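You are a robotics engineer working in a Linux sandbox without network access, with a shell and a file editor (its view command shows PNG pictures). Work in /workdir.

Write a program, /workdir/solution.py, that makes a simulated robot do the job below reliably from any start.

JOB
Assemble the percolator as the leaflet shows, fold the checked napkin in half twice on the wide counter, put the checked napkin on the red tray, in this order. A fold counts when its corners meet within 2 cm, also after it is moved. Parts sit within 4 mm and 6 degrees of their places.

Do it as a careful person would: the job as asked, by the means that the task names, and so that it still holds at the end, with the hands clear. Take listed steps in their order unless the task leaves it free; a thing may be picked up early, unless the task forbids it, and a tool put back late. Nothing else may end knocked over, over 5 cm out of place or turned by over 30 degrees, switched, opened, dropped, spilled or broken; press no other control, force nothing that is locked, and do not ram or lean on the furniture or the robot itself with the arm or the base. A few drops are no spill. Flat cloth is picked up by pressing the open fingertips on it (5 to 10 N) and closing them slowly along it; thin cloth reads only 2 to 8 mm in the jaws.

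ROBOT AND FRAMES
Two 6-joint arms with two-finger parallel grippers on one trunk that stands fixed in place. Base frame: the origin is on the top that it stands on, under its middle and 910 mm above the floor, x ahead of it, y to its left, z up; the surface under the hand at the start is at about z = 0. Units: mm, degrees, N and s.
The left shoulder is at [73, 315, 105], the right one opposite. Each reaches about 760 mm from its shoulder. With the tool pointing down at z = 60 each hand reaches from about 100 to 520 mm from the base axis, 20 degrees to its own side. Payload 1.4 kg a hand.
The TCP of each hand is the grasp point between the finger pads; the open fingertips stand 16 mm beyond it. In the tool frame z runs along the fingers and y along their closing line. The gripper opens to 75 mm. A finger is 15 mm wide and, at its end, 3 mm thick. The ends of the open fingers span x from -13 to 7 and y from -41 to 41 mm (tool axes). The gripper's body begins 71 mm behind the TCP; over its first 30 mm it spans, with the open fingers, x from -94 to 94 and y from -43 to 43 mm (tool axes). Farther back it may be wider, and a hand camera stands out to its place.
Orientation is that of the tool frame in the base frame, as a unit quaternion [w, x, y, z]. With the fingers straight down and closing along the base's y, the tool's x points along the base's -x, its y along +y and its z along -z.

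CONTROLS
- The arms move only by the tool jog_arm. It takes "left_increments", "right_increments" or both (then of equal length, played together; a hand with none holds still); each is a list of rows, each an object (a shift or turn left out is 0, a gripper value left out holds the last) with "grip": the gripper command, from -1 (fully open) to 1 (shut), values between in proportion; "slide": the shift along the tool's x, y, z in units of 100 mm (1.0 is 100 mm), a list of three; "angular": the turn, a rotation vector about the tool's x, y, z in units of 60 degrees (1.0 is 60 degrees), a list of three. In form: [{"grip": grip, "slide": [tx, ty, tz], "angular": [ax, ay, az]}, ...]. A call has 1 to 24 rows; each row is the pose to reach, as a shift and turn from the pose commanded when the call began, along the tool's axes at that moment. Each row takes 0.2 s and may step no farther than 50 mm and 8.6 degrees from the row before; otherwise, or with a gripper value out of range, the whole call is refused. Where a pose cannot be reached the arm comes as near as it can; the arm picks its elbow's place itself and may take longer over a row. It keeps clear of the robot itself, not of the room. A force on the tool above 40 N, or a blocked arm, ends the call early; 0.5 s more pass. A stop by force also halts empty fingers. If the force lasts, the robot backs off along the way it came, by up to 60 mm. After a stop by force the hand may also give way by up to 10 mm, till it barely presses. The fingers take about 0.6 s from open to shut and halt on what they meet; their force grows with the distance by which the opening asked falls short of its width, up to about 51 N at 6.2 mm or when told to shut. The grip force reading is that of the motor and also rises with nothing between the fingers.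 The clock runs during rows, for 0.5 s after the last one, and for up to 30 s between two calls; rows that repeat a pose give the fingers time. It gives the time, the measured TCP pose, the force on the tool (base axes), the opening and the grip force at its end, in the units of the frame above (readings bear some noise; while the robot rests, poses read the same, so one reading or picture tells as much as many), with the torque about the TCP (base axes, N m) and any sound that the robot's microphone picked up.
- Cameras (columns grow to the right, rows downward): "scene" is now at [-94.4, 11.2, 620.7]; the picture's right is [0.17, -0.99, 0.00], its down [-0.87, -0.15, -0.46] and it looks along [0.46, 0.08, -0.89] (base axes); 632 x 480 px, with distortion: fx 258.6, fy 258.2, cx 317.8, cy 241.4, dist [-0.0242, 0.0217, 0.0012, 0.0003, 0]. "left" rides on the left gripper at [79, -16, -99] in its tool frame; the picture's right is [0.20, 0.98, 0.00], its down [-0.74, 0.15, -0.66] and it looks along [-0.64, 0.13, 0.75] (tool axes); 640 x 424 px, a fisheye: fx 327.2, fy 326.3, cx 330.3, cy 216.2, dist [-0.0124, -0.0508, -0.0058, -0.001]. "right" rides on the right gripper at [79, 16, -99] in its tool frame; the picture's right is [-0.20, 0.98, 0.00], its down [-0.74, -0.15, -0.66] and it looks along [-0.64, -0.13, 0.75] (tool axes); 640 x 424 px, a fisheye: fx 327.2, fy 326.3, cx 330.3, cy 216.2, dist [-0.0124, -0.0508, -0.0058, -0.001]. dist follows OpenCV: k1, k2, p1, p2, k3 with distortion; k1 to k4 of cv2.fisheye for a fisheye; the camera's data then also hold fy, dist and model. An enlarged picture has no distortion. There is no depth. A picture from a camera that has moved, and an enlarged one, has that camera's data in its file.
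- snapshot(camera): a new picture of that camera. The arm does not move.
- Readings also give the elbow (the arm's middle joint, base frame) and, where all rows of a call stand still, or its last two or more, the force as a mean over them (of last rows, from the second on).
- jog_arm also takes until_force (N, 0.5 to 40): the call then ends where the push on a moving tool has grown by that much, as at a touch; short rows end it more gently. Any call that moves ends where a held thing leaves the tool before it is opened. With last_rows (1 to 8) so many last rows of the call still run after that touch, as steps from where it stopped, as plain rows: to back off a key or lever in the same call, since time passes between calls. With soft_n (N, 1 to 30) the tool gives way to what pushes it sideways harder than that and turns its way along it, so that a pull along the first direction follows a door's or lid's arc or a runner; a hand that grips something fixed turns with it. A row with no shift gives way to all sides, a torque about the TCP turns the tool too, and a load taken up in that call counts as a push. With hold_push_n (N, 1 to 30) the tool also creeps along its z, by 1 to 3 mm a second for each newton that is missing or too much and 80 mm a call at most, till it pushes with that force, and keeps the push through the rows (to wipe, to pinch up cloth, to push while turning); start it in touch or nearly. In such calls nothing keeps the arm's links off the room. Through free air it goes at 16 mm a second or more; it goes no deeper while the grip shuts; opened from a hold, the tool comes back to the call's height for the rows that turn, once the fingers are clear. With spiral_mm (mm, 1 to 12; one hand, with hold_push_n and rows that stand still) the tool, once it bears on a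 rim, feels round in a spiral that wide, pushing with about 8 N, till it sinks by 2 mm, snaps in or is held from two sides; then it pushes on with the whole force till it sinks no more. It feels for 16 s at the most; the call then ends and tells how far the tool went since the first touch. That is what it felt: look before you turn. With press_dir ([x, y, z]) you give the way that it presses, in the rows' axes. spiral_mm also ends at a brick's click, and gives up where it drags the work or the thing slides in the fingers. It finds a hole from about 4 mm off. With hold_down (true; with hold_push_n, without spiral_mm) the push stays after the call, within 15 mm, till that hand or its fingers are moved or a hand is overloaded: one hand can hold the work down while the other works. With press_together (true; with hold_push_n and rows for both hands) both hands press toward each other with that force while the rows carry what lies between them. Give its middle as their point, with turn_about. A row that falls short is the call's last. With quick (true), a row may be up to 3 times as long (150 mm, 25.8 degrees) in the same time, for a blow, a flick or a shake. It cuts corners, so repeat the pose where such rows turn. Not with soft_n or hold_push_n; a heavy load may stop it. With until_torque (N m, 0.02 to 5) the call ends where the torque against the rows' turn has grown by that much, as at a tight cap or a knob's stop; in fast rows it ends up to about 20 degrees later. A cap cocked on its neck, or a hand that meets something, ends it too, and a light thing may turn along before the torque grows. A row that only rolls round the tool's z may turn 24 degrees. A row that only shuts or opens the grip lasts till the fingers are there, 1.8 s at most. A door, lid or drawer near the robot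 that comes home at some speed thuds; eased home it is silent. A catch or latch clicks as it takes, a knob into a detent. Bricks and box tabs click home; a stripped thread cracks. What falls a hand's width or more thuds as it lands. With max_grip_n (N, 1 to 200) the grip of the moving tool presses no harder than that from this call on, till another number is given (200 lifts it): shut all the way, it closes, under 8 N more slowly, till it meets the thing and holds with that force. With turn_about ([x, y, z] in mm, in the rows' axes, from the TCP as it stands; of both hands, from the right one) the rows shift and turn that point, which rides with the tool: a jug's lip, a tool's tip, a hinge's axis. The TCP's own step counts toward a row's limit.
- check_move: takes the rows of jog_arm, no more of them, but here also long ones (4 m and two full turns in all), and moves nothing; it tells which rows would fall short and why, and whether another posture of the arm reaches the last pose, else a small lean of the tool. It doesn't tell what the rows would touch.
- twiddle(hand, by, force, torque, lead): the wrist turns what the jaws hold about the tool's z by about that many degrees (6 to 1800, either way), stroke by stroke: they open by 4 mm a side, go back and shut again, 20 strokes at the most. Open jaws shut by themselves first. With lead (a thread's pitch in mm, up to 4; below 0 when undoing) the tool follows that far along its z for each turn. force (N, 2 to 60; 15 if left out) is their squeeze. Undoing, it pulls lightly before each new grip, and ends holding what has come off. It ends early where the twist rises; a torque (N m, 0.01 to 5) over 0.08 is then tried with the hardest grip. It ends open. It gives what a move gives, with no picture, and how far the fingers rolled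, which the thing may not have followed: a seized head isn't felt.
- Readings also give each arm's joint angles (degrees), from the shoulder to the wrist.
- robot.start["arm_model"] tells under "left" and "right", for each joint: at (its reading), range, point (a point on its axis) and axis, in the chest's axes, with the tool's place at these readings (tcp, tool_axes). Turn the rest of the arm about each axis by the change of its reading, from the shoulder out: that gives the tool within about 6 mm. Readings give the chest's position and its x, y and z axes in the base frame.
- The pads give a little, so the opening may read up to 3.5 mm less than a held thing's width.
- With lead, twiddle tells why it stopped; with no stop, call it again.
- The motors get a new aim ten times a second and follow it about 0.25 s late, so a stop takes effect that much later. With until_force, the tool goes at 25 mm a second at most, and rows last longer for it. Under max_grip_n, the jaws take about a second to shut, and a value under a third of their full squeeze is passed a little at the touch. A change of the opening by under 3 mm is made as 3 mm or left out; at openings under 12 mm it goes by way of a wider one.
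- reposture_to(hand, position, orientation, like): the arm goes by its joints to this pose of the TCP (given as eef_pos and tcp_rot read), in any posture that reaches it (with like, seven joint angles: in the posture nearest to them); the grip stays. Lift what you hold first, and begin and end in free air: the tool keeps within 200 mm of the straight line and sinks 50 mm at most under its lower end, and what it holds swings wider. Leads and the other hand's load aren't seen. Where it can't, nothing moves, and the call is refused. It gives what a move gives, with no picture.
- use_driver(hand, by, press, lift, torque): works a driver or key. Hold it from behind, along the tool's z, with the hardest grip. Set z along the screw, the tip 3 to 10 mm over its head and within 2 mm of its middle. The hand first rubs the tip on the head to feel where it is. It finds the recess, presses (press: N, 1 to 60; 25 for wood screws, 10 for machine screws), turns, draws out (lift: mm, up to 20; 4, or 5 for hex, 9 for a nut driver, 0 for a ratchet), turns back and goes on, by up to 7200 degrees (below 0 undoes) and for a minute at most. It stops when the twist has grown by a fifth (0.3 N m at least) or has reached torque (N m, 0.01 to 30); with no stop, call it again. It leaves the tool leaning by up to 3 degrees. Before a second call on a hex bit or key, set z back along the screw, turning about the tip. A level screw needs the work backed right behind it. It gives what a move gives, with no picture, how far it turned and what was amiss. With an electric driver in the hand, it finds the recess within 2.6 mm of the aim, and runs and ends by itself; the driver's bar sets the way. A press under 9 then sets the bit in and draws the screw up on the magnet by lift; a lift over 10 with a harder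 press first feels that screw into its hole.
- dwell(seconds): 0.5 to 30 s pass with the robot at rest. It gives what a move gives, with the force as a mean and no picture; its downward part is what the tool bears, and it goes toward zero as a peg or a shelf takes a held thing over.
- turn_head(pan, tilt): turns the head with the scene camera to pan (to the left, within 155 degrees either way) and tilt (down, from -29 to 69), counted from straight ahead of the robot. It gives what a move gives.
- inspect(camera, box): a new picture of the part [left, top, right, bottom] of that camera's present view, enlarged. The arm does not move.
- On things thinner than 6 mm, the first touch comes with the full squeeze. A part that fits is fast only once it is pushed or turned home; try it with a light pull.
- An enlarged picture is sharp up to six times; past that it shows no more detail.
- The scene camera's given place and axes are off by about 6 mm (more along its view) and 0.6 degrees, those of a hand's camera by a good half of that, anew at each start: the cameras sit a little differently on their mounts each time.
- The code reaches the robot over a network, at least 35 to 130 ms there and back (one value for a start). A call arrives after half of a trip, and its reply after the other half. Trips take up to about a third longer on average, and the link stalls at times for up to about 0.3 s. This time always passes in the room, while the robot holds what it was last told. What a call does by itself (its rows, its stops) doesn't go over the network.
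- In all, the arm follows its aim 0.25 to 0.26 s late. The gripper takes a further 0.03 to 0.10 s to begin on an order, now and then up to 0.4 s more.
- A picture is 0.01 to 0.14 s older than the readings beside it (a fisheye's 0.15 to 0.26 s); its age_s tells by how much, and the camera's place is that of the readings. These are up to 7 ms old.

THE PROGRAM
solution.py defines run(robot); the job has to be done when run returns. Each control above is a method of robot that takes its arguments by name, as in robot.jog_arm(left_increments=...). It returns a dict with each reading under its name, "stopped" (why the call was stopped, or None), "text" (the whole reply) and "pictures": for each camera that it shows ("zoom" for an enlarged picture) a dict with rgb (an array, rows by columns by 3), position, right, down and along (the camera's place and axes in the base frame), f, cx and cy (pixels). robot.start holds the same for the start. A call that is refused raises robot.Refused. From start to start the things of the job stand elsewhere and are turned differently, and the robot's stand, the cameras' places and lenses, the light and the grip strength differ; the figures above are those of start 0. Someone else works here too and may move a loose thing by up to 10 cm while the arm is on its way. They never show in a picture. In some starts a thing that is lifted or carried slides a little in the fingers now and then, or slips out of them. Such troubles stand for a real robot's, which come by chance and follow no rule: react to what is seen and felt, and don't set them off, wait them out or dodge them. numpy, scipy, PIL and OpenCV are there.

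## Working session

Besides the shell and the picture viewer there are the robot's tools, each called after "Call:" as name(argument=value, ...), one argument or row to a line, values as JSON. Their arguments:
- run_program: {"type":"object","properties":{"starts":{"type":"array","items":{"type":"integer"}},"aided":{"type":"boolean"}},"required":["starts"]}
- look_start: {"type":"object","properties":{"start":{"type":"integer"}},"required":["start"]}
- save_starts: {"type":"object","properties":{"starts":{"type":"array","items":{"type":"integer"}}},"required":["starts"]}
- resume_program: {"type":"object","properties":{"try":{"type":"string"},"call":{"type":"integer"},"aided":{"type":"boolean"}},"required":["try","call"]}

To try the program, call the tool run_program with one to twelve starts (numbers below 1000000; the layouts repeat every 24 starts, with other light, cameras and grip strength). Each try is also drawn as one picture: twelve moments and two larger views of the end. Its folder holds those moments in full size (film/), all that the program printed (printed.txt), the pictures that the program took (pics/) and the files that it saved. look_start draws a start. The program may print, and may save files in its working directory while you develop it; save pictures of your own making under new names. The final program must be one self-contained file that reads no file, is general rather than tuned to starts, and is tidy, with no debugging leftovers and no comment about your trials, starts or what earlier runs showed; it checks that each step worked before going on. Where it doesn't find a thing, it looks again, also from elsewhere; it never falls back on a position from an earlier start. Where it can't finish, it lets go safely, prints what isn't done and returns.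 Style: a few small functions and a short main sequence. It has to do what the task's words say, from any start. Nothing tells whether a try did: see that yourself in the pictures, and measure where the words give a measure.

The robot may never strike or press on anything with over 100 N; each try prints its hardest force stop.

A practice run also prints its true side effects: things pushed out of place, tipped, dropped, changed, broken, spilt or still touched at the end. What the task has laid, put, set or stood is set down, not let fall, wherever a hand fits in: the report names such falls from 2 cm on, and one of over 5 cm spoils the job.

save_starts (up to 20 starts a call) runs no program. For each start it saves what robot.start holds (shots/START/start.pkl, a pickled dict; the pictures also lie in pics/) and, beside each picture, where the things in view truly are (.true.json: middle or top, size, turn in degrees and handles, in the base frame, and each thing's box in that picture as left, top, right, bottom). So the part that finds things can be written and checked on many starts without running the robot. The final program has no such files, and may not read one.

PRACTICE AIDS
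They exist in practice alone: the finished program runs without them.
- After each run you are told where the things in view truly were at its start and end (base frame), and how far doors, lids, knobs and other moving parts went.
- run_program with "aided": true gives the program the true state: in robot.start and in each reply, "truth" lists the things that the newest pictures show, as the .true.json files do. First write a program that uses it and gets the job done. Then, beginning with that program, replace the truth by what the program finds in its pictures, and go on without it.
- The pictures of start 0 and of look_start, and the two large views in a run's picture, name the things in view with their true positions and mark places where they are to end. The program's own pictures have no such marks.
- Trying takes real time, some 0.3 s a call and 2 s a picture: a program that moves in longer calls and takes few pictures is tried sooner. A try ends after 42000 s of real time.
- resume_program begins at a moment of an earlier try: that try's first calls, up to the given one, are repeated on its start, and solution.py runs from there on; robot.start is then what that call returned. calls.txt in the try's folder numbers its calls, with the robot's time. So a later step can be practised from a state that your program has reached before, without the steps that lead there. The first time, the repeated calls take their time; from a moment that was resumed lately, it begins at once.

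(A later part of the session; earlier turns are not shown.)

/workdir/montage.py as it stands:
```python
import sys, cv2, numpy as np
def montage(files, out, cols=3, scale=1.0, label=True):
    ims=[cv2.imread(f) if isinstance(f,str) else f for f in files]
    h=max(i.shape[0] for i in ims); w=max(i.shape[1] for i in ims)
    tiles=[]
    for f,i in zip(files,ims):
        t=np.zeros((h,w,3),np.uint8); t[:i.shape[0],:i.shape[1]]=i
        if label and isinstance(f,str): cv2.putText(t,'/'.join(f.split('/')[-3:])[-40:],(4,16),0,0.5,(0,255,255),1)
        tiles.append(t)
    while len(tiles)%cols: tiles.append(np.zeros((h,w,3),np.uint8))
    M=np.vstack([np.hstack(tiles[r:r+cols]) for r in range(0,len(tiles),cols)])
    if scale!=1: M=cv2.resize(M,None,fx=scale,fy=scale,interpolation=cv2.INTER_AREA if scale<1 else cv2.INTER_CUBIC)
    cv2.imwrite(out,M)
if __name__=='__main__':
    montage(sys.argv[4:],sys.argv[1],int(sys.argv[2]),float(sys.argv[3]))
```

View /workdir/pics/m.png

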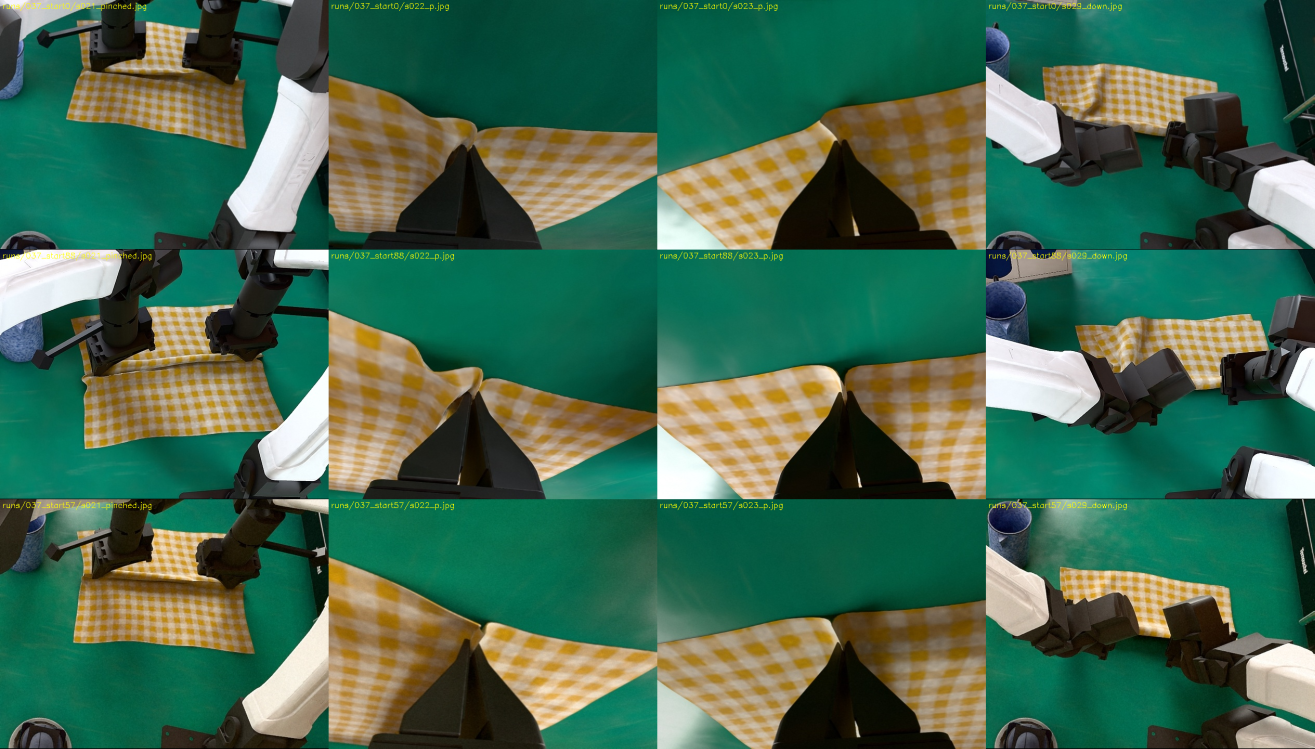

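```bash
cd /workdir; cat dev/src/a_geometry.py dev/src/b_robot.py
```

```text
"""Assemble the percolator, fold the checked napkin twice and lay it on the red tray."""
import os, pickle  # dbg
import re
from collections import namedtuple

import cv2
import numpy as np
from scipy.spatial.transform import Rotation

UP = np.array([0.0, 0.0, 1.0])
FLAT = np.array([1.0, 1.0, 0.0])


class Trouble(Exception):
    """A step went wrong in a way that may be worth another attempt."""


def attempt(step, *arguments, tries):
    """Do a step, beginning it anew after trouble."""
    for left in reversed(range(tries)):
        try:
            return step(*arguments)
        except Trouble as trouble:
            say('TROUBLE', step.__name__, trouble)  # dbg
            if not left:
                raise
            print(f'Trying again: {trouble}')


def say(*a):  # dbg
    with np.printoptions(precision=1, suppress=True, linewidth=200), open('out.txt', 'a') as f:  # dbg
        print(' '.join(' '.join(f'{x:.2f}' if isinstance(x, (float, np.floating)) else str(x) for x in a).split()), file=f)  # dbg
# ---------------------------------------------------------------- geometry

def rigid(R=np.eye(3), p=(0, 0, 0)):
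    T = np.eye(4)
    T[:3, :3], T[:3, 3] = R, p
    return T


def inv(T):
    return rigid(T[:3, :3].T, -T[:3, :3].T @ T[:3, 3])


def apply(T, points):
    return np.asarray(points, float) @ T[:3, :3].T + T[:3, 3]


def rotvec(v):
    return Rotation.from_rotvec(v).as_matrix()


def turn_of(R):
    return Rotation.from_matrix(R).as_rotvec()


def about_z(degrees):
    return rotvec(UP * np.radians(degrees))


def norm(v):
    return np.linalg.norm(v, axis=-1)


def unit(v):
    return np.asarray(v, float) / np.linalg.norm(v)


def heading(v):
    return np.degrees(np.arctan2(v[1], v[0]))


def towards(degrees):
    return about_z(degrees)[:, 0]


def at_height(p, z):
    return np.array([p[0], p[1], z], float)


def shift(T, d):
    return rigid(T[:3, :3], T[:3, 3] + d)


def gap(A, B):
    """Shift and turn (base axes) that lead from pose A to pose B."""
    return np.r_[B[:3, 3] - A[:3, 3], turn_of(B[:3, :3] @ A[:3, :3].T)]


def nudge(T, d):
    return rigid(rotvec(d[3:]) @ T[:3, :3], T[:3, 3] + d[:3])


def line(A, B, step):
    d = gap(A, B)
    n = int(norm(d[:3]) / step) + 1
    return [nudge(A, d * (i + 1) / n) for i in range(n)]


def circle(centre, radius, n=24):
    a = np.linspace(0, 2 * np.pi, n, endpoint=False)
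    return np.asarray(centre, float) + radius * np.c_[np.cos(a), np.sin(a), 0 * a]


def lattice(*axes):
    return np.array(np.meshgrid(*axes, indexing='ij'), float).reshape(len(axes), -1).T


def plane(lo, hi, z, res):
    x, y = np.meshgrid(np.arange(lo[0], hi[0], res), np.arange(lo[1], hi[1], res), indexing='ij')
    return np.dstack([x, y, 0 * x + z])


TIP = np.array([-3.0, 0.0, 16.0])  # between the fingertips, in the tool frame


def tips_at(p, yaw, lean=0):
    """Tool pose with the fingertips at p, pointing down but leaning towards yaw."""
    R = Rotation.from_euler('ZY', [yaw, 180 - lean], degrees=True).as_matrix()
    return rigid(R, np.asarray(p, float) - R @ TIP)


# ---------------------------------------------------------------- pictures

def sample(image, uv):
    """The image's values at the pixels uv; NaN outside it."""
    uv = np.asarray(uv, np.float32)
    return cv2.remap(image, uv[..., 0], uv[..., 1], cv2.INTER_LINEAR,
                     borderMode=cv2.BORDER_CONSTANT, borderValue=(np.nan,) * 4)


def blur(image, sigma):
    return cv2.GaussianBlur(image.astype(np.float32), (0, 0), sigma)


class View:
    """A picture with its camera, and a mask of what is hidden by the hand or its load."""

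    def __init__(self, picture):
        self.rgb = picture['rgb'].astype(np.float32)
        self.hidden = np.zeros(self.rgb.shape[:2], np.uint8)
        self.f = np.array([picture['f'], picture.get('fy', picture['f'])])
        self.centre = np.array([picture['cx'], picture['cy']])
        self.model, self.k = picture.get('model'), picture.get('dist')
        axes = np.array([picture['right'], picture['down'], picture['along']]).T
        self.pose = rigid(Rotation.from_matrix(axes).as_matrix(), picture['position'])

    @property
    def eye(self):
        return self.pose[:3, 3]

    def pixels(self, points):
        c, k = (np.asarray(points, float) - self.eye) @ self.pose[:3, :3], self.k
        if self.model == 'fisheye':
            r = np.hypot(c[..., 0], c[..., 1]) + 1e-9
            t = np.arctan2(r, c[..., 2])
            xy = c[..., :2] * (t * np.polyval([*k[::-1], 1], np.minimum(t, 1.3) ** 2) / r)[..., None]
        else:
            xy = c[..., :2] / np.maximum(c[..., 2:], 1e-3)
            if self.model == 'radial':
                r2 = np.sum(xy * xy, -1, keepdims=True)
                p = np.array([k[3], k[2]])
                xy = xy * (np.polyval([k[4], k[1], k[0], 1], r2) + 2 * (xy @ p)[..., None]) + p * r2
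        return xy * self.f + self.centre

    def box(self, points):
        """The part of the picture that holds these points."""
        uv, size = self.pixels(points), np.array(self.rgb.shape[1::-1])
        lo = np.clip(uv.min(0), 0, size - 60)
        return [int(u) for u in (*lo, *np.clip(uv.max(0), lo + 60, size))]

    def hide(self, points):
        hull = cv2.convexHull(np.clip(self.pixels(points), -3000, 3000).astype(np.int32))
        cv2.fillConvexPoly(self.hidden, hull, 1)

    def top_down(self, grid):
        """The colours at the points of a level grid; NaN where they aren't seen."""
        image = sample(np.where(self.hidden[..., None] > 0, np.float32('nan'), self.rgb), self.pixels(grid))
        d = grid - self.eye
        image[(-d[..., 2] < 0.25 * norm(d)) | (d @ self.pose[:3, 2] < 0.45 * norm(d))] = np.nan
        return image


# ---------------------------------------------------------------- the robot

JOINTS = [0, 1, 3, 4, 5, 6]  # the joints that move
DRIFT = np.diag(np.r_[np.full(6, np.radians(0.15)), 2, 2, 2] ** 2)
FINGER = np.array([(x, y, z) for z, xs, ys in ((17.5, (7, -9), (-1, 3.5)), (-45, (8, -60), (-1.5, 20)))
                   for x in xs for y in ys])
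FINGER_OUTLINES = [  # (y, z) of the open fingers' edges as the left camera sees them against the tool's plane x = 0
    np.array([(-53.9, -23.2), (-46.9, -4.7), (-44.4, 10.3), (-42.4, 23.3), (-40.9, 24.1),
              (-39.4, 23.3), (-36.7, 10.3), (-34.9, -4.7), (-33.7, -23.2)]),
    np.array([(27, -23.2), (30.7, -4.7), (35, 11.5), (41, 22.8), (43.2, 24.8),
              (44.7, 23.5), (46.7, 11.5), (49.7, -4.7), (57, -21.2)])]
HAND_BALLS = np.array([(-15, 22, -25, 24), (-15, -22, -25, 24), (-25, 30, -85, 30), (-25, -30, -85, 30),
                       (-44, 0, -125, 42), (30, 0, -120, 15), (80, 0, -114, 32)], float)


def read_pose(reply, side):
    w, x, y, z = reply[side + '_tcp_rot']
    return rigid(Rotation.from_quat([x, y, z, w]).as_matrix(), reply[side + '_eef_pos'])


class Arm:
    """One arm. Its true pose is the read one with joint offsets and a shift that are learnt from pictures."""

    def __init__(self, rig, side):
        start = rig.robot.start
        model, chest = start['arm_model'][side], np.array(start['chest position'])
        self.rig, self.side, self.sign = rig, side, 1 if side == 'left' else -1
        self.zero, self.limits = np.radians(model['at'])[JOINTS], np.radians(model['range'])[JOINTS]
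        self.points = np.array(model['point'])[JOINTS] + chest
        self.axes = np.array([unit(model['axis'][j]) for j in JOINTS])
        self.tool = rigid(Rotation.from_matrix(np.array(model['tool_axes']).T).as_matrix(), model['tcp'] + chest)
        self.base = self.points[0] * FLAT
        self.lens = View(start['pictures'][side])
        self.camera = inv(read_pose(start, side)) @ self.lens.pose
        self.offsets, self.bias, self.mount = np.zeros(6), np.zeros(3), np.zeros(3)
        self.cov = np.diag(np.r_[np.radians([1.5, 2, 2, 4, 3, 4]), 8, 8, 3] ** 2)

    def chain(self, q):
        """The tool's pose, its Jacobian and the joints' places at the angles q."""
        T, axes, points = np.eye(4), [], []
        for axis, point, angle in zip(self.axes, self.points, q - self.zero):
            axes.append(T[:3, :3] @ axis)
            points.append(apply(T, point))
            R = rotvec(axis * angle)
            T = T @ rigid(R, point - R @ point)
        T = T @ self.tool
        return T, np.c_[np.cross(axes, T[:3, 3] - points), axes].T, np.array(points)

    def invert(self, T, q):
        weight = np.array([1, 1, 1, 200, 200, 200])
        for _ in range(40):
            now, J, _ = self.chain(q)
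            e, J = gap(now, T) * weight, J * weight[:, None]
            if np.abs(e).max() < 0.05:
                break
            dq = np.linalg.solve(J.T @ J + 25 * np.eye(6), J.T @ e)
            q = q + dq * min(1, 0.4 / np.abs(dq).max())
        return q, np.abs(e).max() < 0.5

    def solve(self, T):
        """The joint readings for the true pose T, and the degrees they have to spare."""
        q, found = self.invert(shift(T, -self.bias), np.radians([self.bearing(T[:3, 3]), 25, 80, 70, 90, 0]))
        q = q - self.offsets
        return q, np.degrees(min(*(q - self.limits[:, 0]), *(self.limits[:, 1] - q))) if found else -99

    def update(self, reply):
        self.read, self.width = read_pose(reply, self.side), reply[self.side + '_width']
        self.q = self.invert(self.read, np.radians(reply[self.side + '_joint angles'])[JOINTS])[0]

    @property
    def pose(self):
        return shift(self.chain(self.q + self.offsets)[0], self.bias)

    @property
    def tip(self):
        return apply(self.pose, TIP)

    def bearing(self, p):
        return heading(p - self.base)

    def upright(self, p, roll=0, lean=0):
        """A pose with the tips at p that leans outward by `lean`, or by as much more as the joints need."""
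        for angle in np.arange(lean, 90, 2):
            R = Rotation.from_euler('ZYZ', [self.bearing(p), 180 - angle, -roll], degrees=True).as_matrix()
            T = rigid(R, p - R @ TIP)
            if self.solve(T)[1] > 3:
                return T
        raise Trouble(f'the {self.side} hand cannot reach {np.round(p)}')

    def swing(self, goal):
        """A path to the goal that curves round the arm's base."""
        ends = [(self.bearing(T[:3, 3]), norm((T[:3, 3] - self.base)[:2]), T[2, 3]) for T in (self.pose, goal)]
        first, last = (about_z(-end[0]) @ T[:3, :3] for end, T in zip(ends, (self.pose, goal)))
        turn = turn_of(last @ first.T)
        return [rigid(about_z(a) @ rotvec(turn * i / 4) @ first, self.base + r * towards(a) + UP * z)
                for i, (a, r, z) in enumerate(np.linspace(*ends, 5))][1:]

    def clearance(self, T, posts=()):
        """The room (mm) between the hand at T and its own arm or the posts (place, radius, top), and the hand as balls."""
        q, spare = self.solve(T)
        shoulder, elbow, *wrist = self.chain(q)[2][1:5]
        balls, radii = np.vstack([apply(T, HAND_BALLS[:, :3]), wrist]), np.r_[HAND_BALLS[:, 3], 45, 42]
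        link = elbow - shoulder
        along = np.clip((balls - shoulder) @ link / (link @ link), 0, 1)
        room = [norm(balls - shoulder - along[:, None] * link) - 36]
        for place, radius, top in (*posts, (self.base, 58, 150)):
            room.append(np.hypot(np.maximum(norm((balls - place)[:, :2]) - radius, 0), np.maximum(balls[:, 2] - top, 0)))
        return np.min(room - radii) if spare > 2 else spare - 100, np.c_[balls, radii]

    def sensitivity(self, p):
        """How the place and turn of the hand at the point p depend on the offsets and the shift."""
        T, J, _ = self.chain(self.q + self.offsets)
        J[:3] += np.cross(J[3:].T, p - T[:3, 3]).T
        return np.c_[J, np.eye(6, 3)]

    def learn(self, p, error, sigma):
        """Kalman update with the seen error of the hand's place and turn at the point p."""
        H, cov = self.sensitivity(p), self.cov + DRIFT
        gain = cov @ H.T @ np.linalg.inv(H @ cov @ H.T + np.diag(sigma) ** 2)
        step = gain @ error
        self.offsets, self.bias, self.cov = self.offsets + step[:6], self.bias + step[6:], cov - gain @ H @ cov

    def learn_height(self, p, z, sigma):
        self.learn(p, [0, 0, z - p[2], 0, 0, 0], [99, 99, sigma, 1, 1, 1])

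    def look(self, points=None):
        """A picture of the hand's camera, enlarged on the points if there are any."""
        robot = self.rig.robot
        self.lens.pose = self.pose @ shift(self.camera, self.mount)
        if points is None:
            view = View(robot.snapshot(camera=self.side)['pictures'][self.side])
        else:
            view = View(robot.inspect(camera=self.side, box=self.lens.box(points))['pictures']['zoom'])
        view.pose = self.pose @ shift(inv(self.read) @ view.pose, self.mount)
        for sign in (-1, 1):
            view.hide(apply(self.pose, (FINGER + [0, self.width / 2, 0]) * [1, sign, 1]))
        return view

    def find_mount(self):
        """Work out where the camera sits from where it shows the fully open fingers."""
        view, mirror = self.look(), np.array([1, self.sign, 1])
        grid = np.roll(plane((-75, -45), (75, 40), 0, 0.25), 1, -1) * mirror
        image = np.sqrt(np.nan_to_num(sample(view.rgb, view.pixels(apply(self.pose, grid)))))
        gy, gz = np.gradient(cv2.GaussianBlur(image, (0, 0), 1.5), axis=(0, 1))
        eye, rows, values = apply(inv(self.pose), view.eye), [], []
        for outline in FINGER_OUTLINES:
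            score = 0
            for a, b in zip(outline, outline[1:]):
                t = unit(b - a)
                edge = np.sqrt(norm(gy * t[1] - gz * t[0])) - 0.5 * np.sqrt(norm(gy * t[0] + gz * t[1]))
                for i, j in np.round((np.linspace(a, b, 10)[1:-1] + [75, 45]) * 4).astype(int):
                    score = score + edge[i - 48:i + 49, j - 48:j + 49]
            seen = np.array(np.unravel_index(cv2.GaussianBlur(score, (0, 0), 1).argmax(), score.shape)) / 4 - 12
            ray = unit(np.r_[0, outline[4] + seen] * mirror - eye)
            rows.append(np.eye(3) - np.outer(ray, ray))
            values.append(rows[-1] @ (np.r_[0, outline[4]] * mirror - eye))
        A, b = np.vstack(rows), np.concatenate(values)
        move = np.linalg.solve(A.T @ A + 0.0025 * np.eye(3), A.T @ b)
        say('mount', self.side, move, np.abs(A @ move - b).max())  # dbg
        if np.abs(A @ move - b).max() > 0.8:
            return False
        self.mount = self.mount + move
        return True


class Rig:
    """Both arms and the scene camera."""

    def __init__(self, robot):
        self.robot, self.clicked = robot, False
        self.arms = self.left, self.right = Arm(self, 'left'), Arm(self, 'right')
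        self.lens = View(robot.start['pictures']['scene'])
        for arm in self.arms:
            arm.update(robot.start)

    def jog(self, rows, **options):
        try:
            reply = self.robot.jog_arm(**{arm.side + '_increments': r for arm, r in rows.items()}, **options)
        except self.robot.Refused as refusal:
            say('REFUSED', str(refusal)[:200])  # dbg
            raise Trouble(str(refusal))
        for arm in self.arms:
            arm.update(reply)
        self.clicked |= bool(re.search('^heard.*(snap|click)', reply['text'], re.MULTILINE))
        notes = [l[:230] for l in reply['text'].split('\n') if 'reach' in l or 'leant' in l or l.startswith('heard')]  # dbg
        if reply['stopped'] or notes: say('NOTE', str(reply['stopped'])[:130], notes)  # dbg
        if reply['stopped']:
            raise Trouble(reply['stopped'])

    def go(self, paths, step=40, turn=8, width=None):
        """Lead the arms together through their true poses, by at most `step` mm and `turn` degrees a row."""
        arms = list(paths)
        origin = now = [arm.read for arm in arms]
        rows = []
        for goals in zip(*(path if isinstance(path, list) else [path] for path in paths.values())):
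            gaps = np.array([gap(T, arm.chain(arm.solve(goal)[0])[0]) for arm, T, goal in zip(arms, now, goals)])
            n = int(max(*norm(gaps[:, :3]) / step, *np.degrees(norm(gaps[:, 3:])) / turn)) + 1
            rows += [[nudge(T, d * (i + 1) / n) for T, d in zip(now, gaps)] for i in range(n)]
            now = rows[-1]
        for i in range(0, len(rows), 24):
            batch = rows[i:i + 24]
            self.jog({arm: [jog_row(inv(origin[k]) @ row[k], width) for row in batch] for k, arm in enumerate(arms)})
            origin = batch[-1]

    def settle(self, goals, tolerance=1.5, **options):
        """Go to the goals, and make up for what the soft joints fall short by."""
        self.go(goals, **options)
        for _ in range(2):
            short = {arm: T for arm, T in goals.items()
                     if norm(gap(arm.pose, T) * [1, 1, 1, 100, 100, 100]) > tolerance}
            if short:
                self.go(short)

    def jaws(self, arm, *widths):
        self.jog({arm: [jog_row(np.eye(4), width) for width in widths]})

    def push(self, arm, force, rows, **options):
        """Press straight down with that force for so many rows."""
        self.jog({arm: [jog_row(np.eye(4), None)] * rows}, hold_push_n=force, press_dir=downward(arm), **options)

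    def touch(self, arm, z, force=3, rows=5):
        """Lower the fingertips on to a surface at the height z, and learn the hand's height from it."""
        self.push(arm, force, rows)
        corners = apply(arm.pose, lattice((-8, 6), (-arm.width / 2, arm.width / 2), [16]))
        say('  touch', arm.side, corners[:, 2].min() - z)  # dbg
        arm.learn_height(corners[corners[:, 2].argmin()], z, 0.3)

    def rise(self, arm, z):
        """Take the hand straight up to the height z, leaning it as far as that needs."""
        if arm.tip[2] < z:
            R = about_z(-arm.bearing(arm.tip)) @ arm.pose[:3, :3]
            lean, roll = np.degrees(np.arctan2(R[0, 2], -R[2, 2])), -np.degrees(np.arctan2(R[0, 1], R[1, 1]))
            heights = np.linspace(arm.tip[2], z, 4)[1:]
            self.go({arm: [arm.upright(at_height(arm.tip, h), roll, lean) for h in heights]}, step=25)

    def park(self):
        """Hold the hands high, out of the scene camera's way."""
        goals = {arm: tips_at(arm.base + [280, 0, 375], 0, 70) for arm in self.arms}
        self.go({arm: arm.swing(T) for arm, T in goals.items() if norm(gap(arm.pose, T)[:3]) > 30}, step=45)

    def scene(self, xs, ys, zs=(0,)):
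        """An enlarged picture of the scene camera that holds this region."""
        return View(self.robot.inspect(camera='scene', box=self.lens.box(lattice(xs, ys, zs)))['pictures']['zoom'])


def downward(*arms):
    """The way down in the tools' axes."""
    return unit(-sum(arm.pose[2, :3] for arm in arms)).tolist()


def jog_row(T, width):
    row = {'slide': (T[:3, 3] / 100).tolist(), 'angular': (np.degrees(turn_of(T[:3, :3])) / 60).tolist()}
    if width is not None:
        row['grip'] = float(1 - 2 * width / 75)
    return row
```

```bash
cd /workdir; cat dev/src/e_cloth_vision.py dev/src/f_folding.py
```

```text
# ---------------------------------------------------------------- seeing the napkin

Layers = namedtuple('Layers', 'cloth counter checks dots')


def disk(radius):
    return cv2.getStructuringElement(cv2.MORPH_ELLIPSE, (2 * round(radius) + 1,) * 2)


def layers(view, grid):
    """On a level grid: where the checked cloth shows, where the green counter does, and the checks' contrast."""
    res = grid[1, 0, 0] - grid[0, 0, 0]
    image = view.top_down(grid)
    seen = np.isfinite(image).all(-1)
    r, g, b = np.moveaxis(np.nan_to_num(image) + 4, -1, 0)
    counter, yellow = (r < 0.7 * g) & (b < 1.1 * g) & seen, (g - b) / (g + b)
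    dots = (yellow > 0.2) & (r > 0.9 * g) & (r < 1.7 * g) & (g > 50) & seen
    level = blur(g * dots, 20 / res) / (blur(dots, 20 / res) + 1e-6)
    cloth = (cv2.dilate(dots.astype(np.uint8), disk(12 / res)) > 0) & ~counter & (g > 0.7 * level) & seen
    share = blur(cloth, 12 / res) + 1e-6
    checks = (yellow - blur(yellow * cloth, 12 / res) / share) * cloth
    return Layers(cloth, counter, checks / np.sqrt(blur(checks ** 2, 12 / res) / share + 1e-3), dots & cloth)


COUNTER = plane((80, -480), (660, 100), 1, 2)


def calibrate(arm, reference):
    """Match the hand camera's picture of the napkin to the scene camera's, and learn the arm's errors from it."""
    view, move = arm.look(), np.zeros(6)
    start, H = view.pose, arm.sensitivity(view.eye)
    prior = np.linalg.inv(H @ (arm.cov + DRIFT) @ H.T + np.diag([1, 1, 1, .005, .005, .005]) ** 2)
    for scale in np.repeat((7, 4, 2, 1), 5):
        seen, rays = layers(view, COUNTER), COUNTER - view.eye
        known, both = (seen.cloth | seen.counter) & (reference.cloth | reference.counter), seen.cloth & reference.cloth
        terms = [(3 * seen.cloth, 3 * reference.cloth, known), (seen.checks, reference.checks, both)]
        A, b = prior.copy(), -prior @ move
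        for mine, theirs, mask in terms[:2 if scale <= 2 else 1]:
            mine, theirs = (blur(image * mask, scale) / (blur(mask, scale) + 1e-3) for image in (mine, theirs))
            (gx, gy), error, d = np.array(np.gradient((mine + theirs) / 2, 2))[:, mask], (mine - theirs)[mask], rays[mask]
            slope = np.c_[gx, gy, -(gx * d[:, 0] + gy * d[:, 1]) / d[:, 2]]
            J = np.c_[slope, np.cross(d, slope)]
            weighted = J.T * 0.5 / scale ** 2 / ((norm(d) / 200) ** 2 + 0.5) / (1 + (error / 0.7) ** 2)
            A, b = A + weighted @ J, b + weighted @ error
        move = move + np.linalg.solve(A, b)
        view.pose = nudge(start, move)
    match = np.corrcoef(seen.checks[both], reference.checks[both])[0, 1] if both.sum() > 200 else 0
    say('cal', arm.side[0], (move * [1, 1, 1, 57, 57, 57]).round(), match, np.mean((seen.cloth == reference.cloth)[known]))  # dbg
    if match > 0.75:
        arm.learn(start[:3, 3], move, [.5, .5, .5, .005, .005, .005])
    return match > 0.75


def silhouette(seen):
    """The points on the rim of the largest piece of cloth."""
    mask = cv2.morphologyEx(seen.cloth.astype(np.uint8), cv2.MORPH_OPEN, disk(1))
    rims = cv2.findContours(mask, cv2.RETR_EXTERNAL, cv2.CHAIN_APPROX_NONE)[0]
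    rim = max(rims, key=cv2.contourArea, default=[])
    if len(rim) < 150:
        raise Trouble('the napkin is not in sight')
    return COUNTER[rim[:, 0, 1], rim[:, 0, 0]] * FLAT


def corners_of(rim):
    """The near left, near right, far right and far left corner of a roughly oblong rim."""
    box = np.c_[cv2.boxPoints(cv2.minAreaRect(rim[:, :2].astype(np.float32))), np.zeros(4)]
    yaw, corners = (heading(box[1] - box[0]) + 45) % 90 - 45, []
    for angle in (135, 225, 315, 45):
        reach = rim @ towards(yaw + angle)
        corners.append(rim[reach > reach.max() - 2].mean(0) + 2 * towards(yaw + angle))
    return np.array(corners)


def free_lengths(arm, forward):
    """How far the cloth reaches behind and ahead of the fingertips."""
    offsets = COUNTER[layers(arm.look(), COUNTER).dots] - arm.tip
    along = offsets[np.abs(offsets @ np.cross(forward, UP) * arm.sign - 10) < 25] @ forward
    return np.array([-along.min(initial=0), along.max(initial=0)])


def obstacles(rig):
    """Posts (place, radius, top) that stand for the pot, its knob, handle and spout, and the microwave's front."""
    pot, view = find_pot(rig)
    ways = circle([0, 0, 0], 1, 72)
    ring = view.top_down(np.array([pot + r * ways + UP * z for r, z in ((55, 100), (65, 100), (75, 95), (75, 80))])) + 4
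    black = (ring.max(-1) < 0.6 * np.nanmedian(ring.max(-1))) & (ring[..., 0] > 0.5 * ring[..., 1])
    handle = ways[np.argmax(black.mean(0) + 0.2 * ways @ unit(pot - view.eye))]
    grid = plane((200, -700), (600, -350), 0, 2)
    red, green, _ = np.moveaxis(np.nan_to_num(rig.scene((200, 600), (-700, -350)).top_down(grid)), -1, 0)
    level = np.log(blur(np.maximum(green - red, 0), 1) + 8)
    front = grid[0, 3 + np.clip(level[:, 6:] - level[:, :-6], 0, 1).mean(0).argmax(), 1]
    say('obst', pot, heading(handle), front, *[(t['yaw'] + 360) % 360 - 180 if 'yaw' in t else t['centre'][1] for t in TRUTH[0] if t['name'] in ('percolator', 'microwave door')])  # dbg
    return [(pot, 44, 118), (pot, 10, 150), (pot + 65 * handle, 15, 110), (pot - 50 * handle, 10, 118),
            (np.array([330, front + 45 - 5000, 0]), 5000, 300)]


# ---------------------------------------------------------------- handling the napkin

INSET, OPENING, PRESS = 33, 60, 9  # a pinch's distance from the cloth's edge, and the opening it begins with
LEVEL = -1.5  # the tilt at which both fingers bear alike once they press
AHEAD = 3
LANDING = 275  # x of the fingertips when they have laid a fold down


def slanted(arm, p, forward, lean, tilt, skew):
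    """The pose with the tips at p that closes along `forward`, leans towards the other hand and tilts forward."""
    R = tips_at(p, heading(forward) - 90 * arm.sign + skew, lean)[:3, :3]
    R = rotvec(np.cross(forward, UP) * np.radians(tilt)) @ R
    return rigid(R, p - R @ TIP)


def plan_hands(points, forward, wishes, stances, posts):
    """For both hands, the stances (lean, tilt, skew) nearest to the wished ones that leave them room; and that room."""
    rooms, bodies, costs = [], [], []
    for arm, p in points.items():
        room, body = zip(*(arm.clearance(slanted(arm, p, forward, *stance), posts) for stance in stances))
        rooms.append(np.array(room))
        bodies.append(np.array(body))
        costs.append(np.sum(((stances - wishes[arm]) / [20, 15, 12]) ** 2, 1) + 0.5 * np.maximum(15 - rooms[-1], 0))
    a, b = bodies[0][:, None, :, None], bodies[1][:, None]
    apart = np.min(norm(a[..., :3] - b[..., :3]) - a[..., 3] - b[..., 3], (2, 3)) - 40
    i, j = np.unravel_index(np.argmin(costs[0][:, None] + costs[1] + 0.5 * np.maximum(30 - apart, 0)), apart.shape)
    return dict(zip(points, stances[[i, j]])), min(rooms[0][i], rooms[1][j], apart[i, j])


ON_CLOTH = lattice(range(-30, 46, 5), [LEVEL], range(-24, 25, 12))
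IN_AIR = lattice(range(-30, 51, 10), range(0, 51, 10), [0])


class Folding:
    """Folds the napkin by pinching it up along its middle with both hands and laying it down doubled."""

    def __init__(self, rig):
        self.rig, self.mounted = rig, False
        self.posts = self.seen = self.rim = self.corners = None

    def look(self):
        """Find the napkin and what stands round it."""
        self.rig.park()
        self.posts = self.posts or obstacles(self.rig)
        self.seen = layers(shot(self.rig, 'look'), COUNTER)
        self.C = nap(self.rig)[0]  # dbg
        self.rim = silhouette(self.seen)
        self.corners = corners_of(self.rim)

    @property
    def forward(self):
        near_left, near_right, far_right, far_left = self.corners
        return unit(far_left - near_left + far_right - near_right)

    @property
    def sides(self):
        """The napkin's lengths away from the robot and across."""
        edges = norm(self.corners - np.roll(self.corners, 1, 0))
        return edges[::2].mean(), edges[1::2].mean()

    def grips(self):
        """The points near the middle of the left and right edge at which the hands pinch."""
        left, right = self.corners[[0, 3]].mean(0), self.corners[[1, 2]].mean(0)
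        across, middle = unit(left - right), (left + right) / 2 + self.forward * AHEAD
        offsets = self.rim - middle
        reach = offsets[np.abs(offsets @ np.cross(across, UP)) < 25] @ across
        return {arm: middle + across * (np.median(reach[reach * arm.sign > 0]) - INSET * arm.sign) for arm in self.rig.arms}

    def route(self, grips, forward, stances, steps):
        """The hands' poses at each step (ahead, height, tilt) from the grip points, each planned from the one before."""
        paths = {arm: [] for arm in grips}
        for ahead, height, tilt in steps:
            points = {arm: p + forward * ahead + UP * height for arm, p in grips.items()}
            wishes = {arm: (stances[arm][0], tilt, 0) for arm in grips}
            stances, room = plan_hands(points, forward, wishes, IN_AIR, self.posts)
            if room < 8: say('  tight', ahead, height, *stances.values(), room)  # dbg
            for arm in grips:
                paths[arm].append(slanted(arm, points[arm], forward, *stances[arm]))
        return paths

    def descend(self, grips, stances):
        """Bring the open hands just over the grip points, checking on the way that they see the napkin where it was."""
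        rig = self.rig
        paths = self.route(grips, self.forward, stances, [(0, 80, 0), (0, 130, 0), (0, 240, 30)])
        rig.go({arm: arm.swing(path[2]) for arm, path in paths.items()}, width=75)
        rig.go({arm: path[1] for arm, path in paths.items()})
        self.mounted = self.mounted or all([arm.find_mount() for arm in grips])
        low = {arm: slanted(arm, grips[arm], self.forward, *stances[arm]) for arm in grips}
        for next_poses in ({arm: [paths[arm][0], shift(low[arm], UP * 30)] for arm in grips}, None):
            if not all(calibrate(arm, self.seen) for arm in grips):
                raise Trouble('the napkin is not where it was seen')
            if next_poses:
                rig.go(next_poses, step=25, width=OPENING)
        rig.settle({arm: shift(T, UP * 10) for arm, T in low.items()}, 1.2, step=25)
        return low

    def squeeze(self, arms, widths):
        """Press the fingertips on the cloth and take them slowly through these openings."""
        self.rig.jog({arm: [jog_row(np.eye(4), width) for width in widths] for arm in arms},
                     hold_push_n=PRESS, press_dir=downward(*arms))

    def pinch(self, arms, opening):
        for arm in arms:
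            self.rig.push(arm, PRESS, 5, hold_down=True)
        self.squeeze(arms, [opening, opening, *range(opening - 4, 12, -4), 0, 0, 0])
        say('pinch', *[arm.width for arm in arms])  # dbg
        if min(arm.width for arm in arms) < 1:
            raise Trouble('the fingers caught no cloth')

    def landing(self, grips):
        """The grip points moved to where the fold is to be laid down, between the pot and the microwave."""
        pot, (wall, radius, _) = self.posts[0][0], self.posts[-1]
        half = norm(np.subtract(*grips.values())) / 2
        y = min((pot[1] - 44 + wall[1] + radius) / 2, -150)
        return {arm: np.array([LANDING, y + arm.sign * half, 0]) for arm in grips}

    def fold(self):
        rig, grips, forward = self.rig, self.grips(), self.forward
        stances, room = plan_hands(grips, forward, dict.fromkeys(grips, (0, LEVEL, 0)), ON_CLOTH, self.posts)
        say('stances', *stances.values(), room, np.array(self.sides))  # dbg
        low = self.descend(grips, stances)
        self.pinch(rig.arms, OPENING)
        C0 = self.C; shot(rig, 'pinched'); C0 is None or say('feed', (nap(rig)[0] - C0) @ forward); [close(a, 'p') for a in grips]  # dbg
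        hang = self.sides[0] / 2 - OPENING / 2 + 10
        rig.go({arm: shift(T, UP * 35) for arm, T in low.items()}, step=15)
        rig.go(self.route(grips, forward, stances, [(0, 70, 10), (0, 110, 25), (0, hang + 20, 40)]), step=15)
        way = [(hang + 45, hang + 20, 40), (hang + 5, hang - 12, 40), (hang - 35, hang - 40, 40), (10, 20, 45), (0, 13, 45)]
        paths = self.route(self.landing(grips), towards(0), dict.fromkeys(grips, (0,)), way)
        rig.go({arm: path[0] for arm, path in paths.items()}, step=15)
        shot(rig, 'up')  # dbg
        rig.go({arm: path[1:] for arm, path in paths.items()}, step=15)
        say('down', *[arm.tip - apply(paths[arm][-1], TIP) for arm in grips]); shot(rig, 'down')  # dbg
        self.let_go(rig.arms)

    def let_go(self, arms):
        self.rig.jog({arm: [jog_row(np.eye(4), arm.width + 16)] * 2 for arm in arms})
        back = {arm: arm.pose @ rigid(p=(0, 0, -40)) for arm in arms}
        self.rig.go({arm: [T, shift(T, [40, 0, 120])] for arm, T in back.items()}, step=20)

    def drag(self, arm, T, angle, move):
        """Press the open fingers on the cloth at the pose T, and turn and move it with them."""
        rig, p = self.rig, apply(T, TIP)
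        rig.go({arm: arm.swing(arm.upright(p + UP * 200))}, width=75)
        rig.go({arm: shift(T, UP * 50)})
        rig.settle({arm: shift(T, UP * 12)}, 3, step=25)
        rig.push(arm, 8, 8)
        poses = [rigid(about_z(angle * f), p + move * f) @ rigid(p=-p) @ arm.pose for f in np.linspace(0, 1, 21)]
        rig.jog({arm: [jog_row(inv(arm.pose) @ pose, 75) for pose in poses + poses[-1:]]},
                hold_push_n=8, press_dir=downward(arm))
        rig.go({arm: shift(arm.pose, UP * 60)}, step=20)
        rig.rise(arm, 180)

    def turn(self):
        """Turn the doubled napkin about its middle till its long sides point away from the robot."""
        arm = self.rig.right
        for _ in range(4):
            length, width = self.sides
            angle, middle = -90 * (length < width) - heading(self.forward), self.corners.mean(0)
            move = np.mean(list(self.landing(self.grips()).values()), 0) + [45, 0, 0] - middle
            say('turn', angle, move)  # dbg
            if abs(angle) < 8 and norm(move) < 40:
                return
            angle = np.clip(1.35 * angle, -130, 130)  # the cloth lags behind the fingers
            R = about_z(arm.bearing(middle)) @ tips_at(middle, 0, LEVEL)[:3, :3] @ about_z(angle / 2)
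            self.drag(arm, rigid(R, middle - R @ TIP), angle, move)
            self.look()
        raise Trouble('the napkin does not turn')
```

```bash
cd /workdir; cat dev/m_lib.py dev/m_f1.py dev/m_c1.py dev/m_asm.py see.sh; ls dev dev/src; ls -d runs/* tries/* 2>/dev/null | tail -5; ls
```

```text
def nap(rig):
    t = [t for t in rig.robot.truth if t['name'] == 'checked napkin']
    return (np.array(t[0]['own_corners']), {k: v for k, v in t[0].items() if k not in ('name', 'own_corners', 'box')}) if t else (None, None)
def start_no(): return int(os.getcwd().split('start')[-1].split('_')[0])
def variant(): return start_no() // 24
def shot(rig, tag, full=False):
    v = rig.scene((110, 600), (-460, 60)); C, t = nap(rig)
    cv2.imwrite(f's{rig.robot.n:03d}_{tag}.jpg', v.rgb[..., ::-1].astype(np.uint8))
    if C is not None and tag == 'look': say(tag, str(C.astype(int).tolist()).replace(' ', ''), norm(C - np.roll(C, -1, 0)).round(), norm(C[:2] - C[2:]).round(), 'z', t['top_z'], '#', rig.robot.n)
    return v
def hand(arm, tag):
    cv2.imwrite(f's{arm.rig.robot.n:03d}_{tag}.jpg', arm.look().rgb[..., ::-1].astype(np.uint8))
def keep(rig): pickle.dump(([(a.offsets, a.bias, a.mount, a.cov) for a in rig.arms], dict(rig.robot.start)), open(f'/workdir/dev/cal_{start_no()}.pkl', 'wb'))
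def resume(robot):
    cal, start = pickle.load(open(f'/workdir/dev/cal_{start_no()}.pkl', 'rb')); log = Log(robot); now = log.start; log.start = start; rig = Rig(log)
    for a, c in zip(rig.arms, cal): a.offsets, a.bias, a.mount, a.cov = c; a.update(now)
    return rig
def close(arm, tag):
    v = arm.look(apply(arm.pose, lattice((-30, 50), (-60, 60), (-10, 20)))); cv2.imwrite(f's{arm.rig.robot.n:03d}_{tag}.jpg', cv2.resize(v.rgb[..., ::-1].astype(np.uint8), (632, 480)))
def run_no(): return int(os.path.basename(os.getcwd().split('_start')[0]))
def run(robot):
    global INSET, OPENING, PRESS, AHEAD
    rig = Rig(Log(robot)); L, R = rig.arms; F = Folding(rig)
    try:
        rig.rise(L, L.tip[2] + 80); F.look(); F.fold(); F.look(); F.turn()
        INSET, OPENING, PRESS, AHEAD, tilt = [(33, 48, 8, -6, -.5), (33, 60, 6, -6, -.5), (28, 40, 9, -6, -.5), (28, 52, 6, -6, -1.5)][variant()]; ON_CLOTH[:, 1] = tilt
        F.fold(); keep(rig); F.look()
    except Trouble as e: say('FAILED', e); shot(rig, 'fail')
def run(robot):
    rig = resume(robot); F = Folding(rig); R = rig.right; mode = (run_no() - 35) % 2
    try:
        F.look()
        for k in range(3):
            C = F.corners
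            if mode == 0: u = F.forward; e = (C[0] + C[1]) / 2; H = 160
            else: u = unit(C[3] - C[1]); e = C[1]; H = 215
            d = F.rim - e; e = e + u * (d[np.abs(d @ np.cross(u, UP)) < 12] @ u).min()
            P = lambda s, z, t=45, o=e: next(T for l in (0, 10, -10, 20, -20, 30, 40) for T in [slanted(R, o + u * s + UP * z, u, l, t, 0)] if R.solve(T)[1] > 2)
            rig.go({R: R.swing(P(30, 180))}, width=45); rig.go({R: P(0, 60)}); rig.settle({R: P(0, 24)}); rig.go({R: [P(5, 19), P(26, 18)]}, step=8)
            A = R.read; T = lambda z: inv(A) @ shift(A, -UP * z)
            rig.jog({R: [jog_row(T((45 - max(w, 10)) * .35), w) for w in (39, 33, 27, 21, 15, 0, 0, 0)]}); say('width', R.width, R.tip - e); close(R, 'g')
            o = np.array([270, -260, 0.]) if mode == 0 else np.array([265, -290, 0.])
            rig.go({R: [P(40, 40), P(H / 2, H * .7), P(H - 10, H + 25)]}, step=15); rig.go({R: P(H + 45, H + 25, o=o)}, step=15); shot(rig, 'up')
            rig.go({R: [P(H + 5, H - 12, o=o), P(H - 35, H - 40, o=o), P(10, 20, o=o), P(0, 13, o=o)]}, step=15)
            F.let_go([R]); F.look()
    except (Trouble, StopIteration) as e: say('FAILED', e); shot(rig, 'fail')
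def run(robot):
    rig = Rig(Log(robot)); L = rig.left
    try:
        rig.rise(L, L.tip[2] + 80); rig.park()
        ref = layers(rig.scene((130, 560), (-450, 40)), COUNTER)
        rig.go({L: L.swing(L.upright(np.array([300, -60, 260.]), 15, 30))})
        rig.go({L: L.upright(np.array([300, -60, 170.]), 15, 10)}); L.find_mount(); calibrate(L, ref)
        rig.go({L: L.upright(np.array([330, -20, 170.]), -15, 12)}); calibrate(L, ref)
        rig.rise(L, 250)
        Assembly(rig).run(); say('DONE', rig.robot.n, rig.robot.t)
    except Trouble as e: say('FAILED', e)
#!/bin/bash
# see.sh COLS SCALE [run glob] : montage of s*.jpg of the newest run(s) + out.txt
n=$(ls runs | tail -1 | cut -c1-3); g=${3:-$n}
for d in runs/${g}*; do echo "== $d"; cut -c1-${W:-170} $d/out.txt | grep -v -E "${V:-^$}"; done
python3 montage.py pics/m.png $1 $2 $(ls runs/${g}*/s[0-9]*.jpg | grep -E "${P:-.}")
dev:
__pycache__
asm.py
base.py
build.py
cal.pkl
cal0.pkl
cal1.pkl
cal2.pkl
cal4.pkl
cal_0.pkl
cal_19.pkl
cal_4.pkl
calls.py
cam.py
dims.py
errs.py
fing.py
kin.py
layouts.py
lib.py
m_asm.py
m_c1.py
m_f1.py
m_f2.py
m_lib.py
m_p1.py
m_t.py
off.py
ov.py
parts.py
play.py
pnp.pkl
pnp.py
pnp2.pkl
pnp2.py
reg.pkl
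reg.py
rig.py
rings.py
src
t1.py
t2.py
t3.py
t4.py
t5.py
t6.py
t7.py
tune.py
tune2.py

dev/src:
a_geometry.py
b_robot.py
c_parts.py
d_assembly.py
e_cloth_vision.py
f_folding.py
runs/036_start4
runs/037_start0
runs/037_start29
runs/037_start57
runs/037_start88
dev
layouts.txt
montage.py
pics
runs
see.sh
shots
show.sh
solution.py
start0
```

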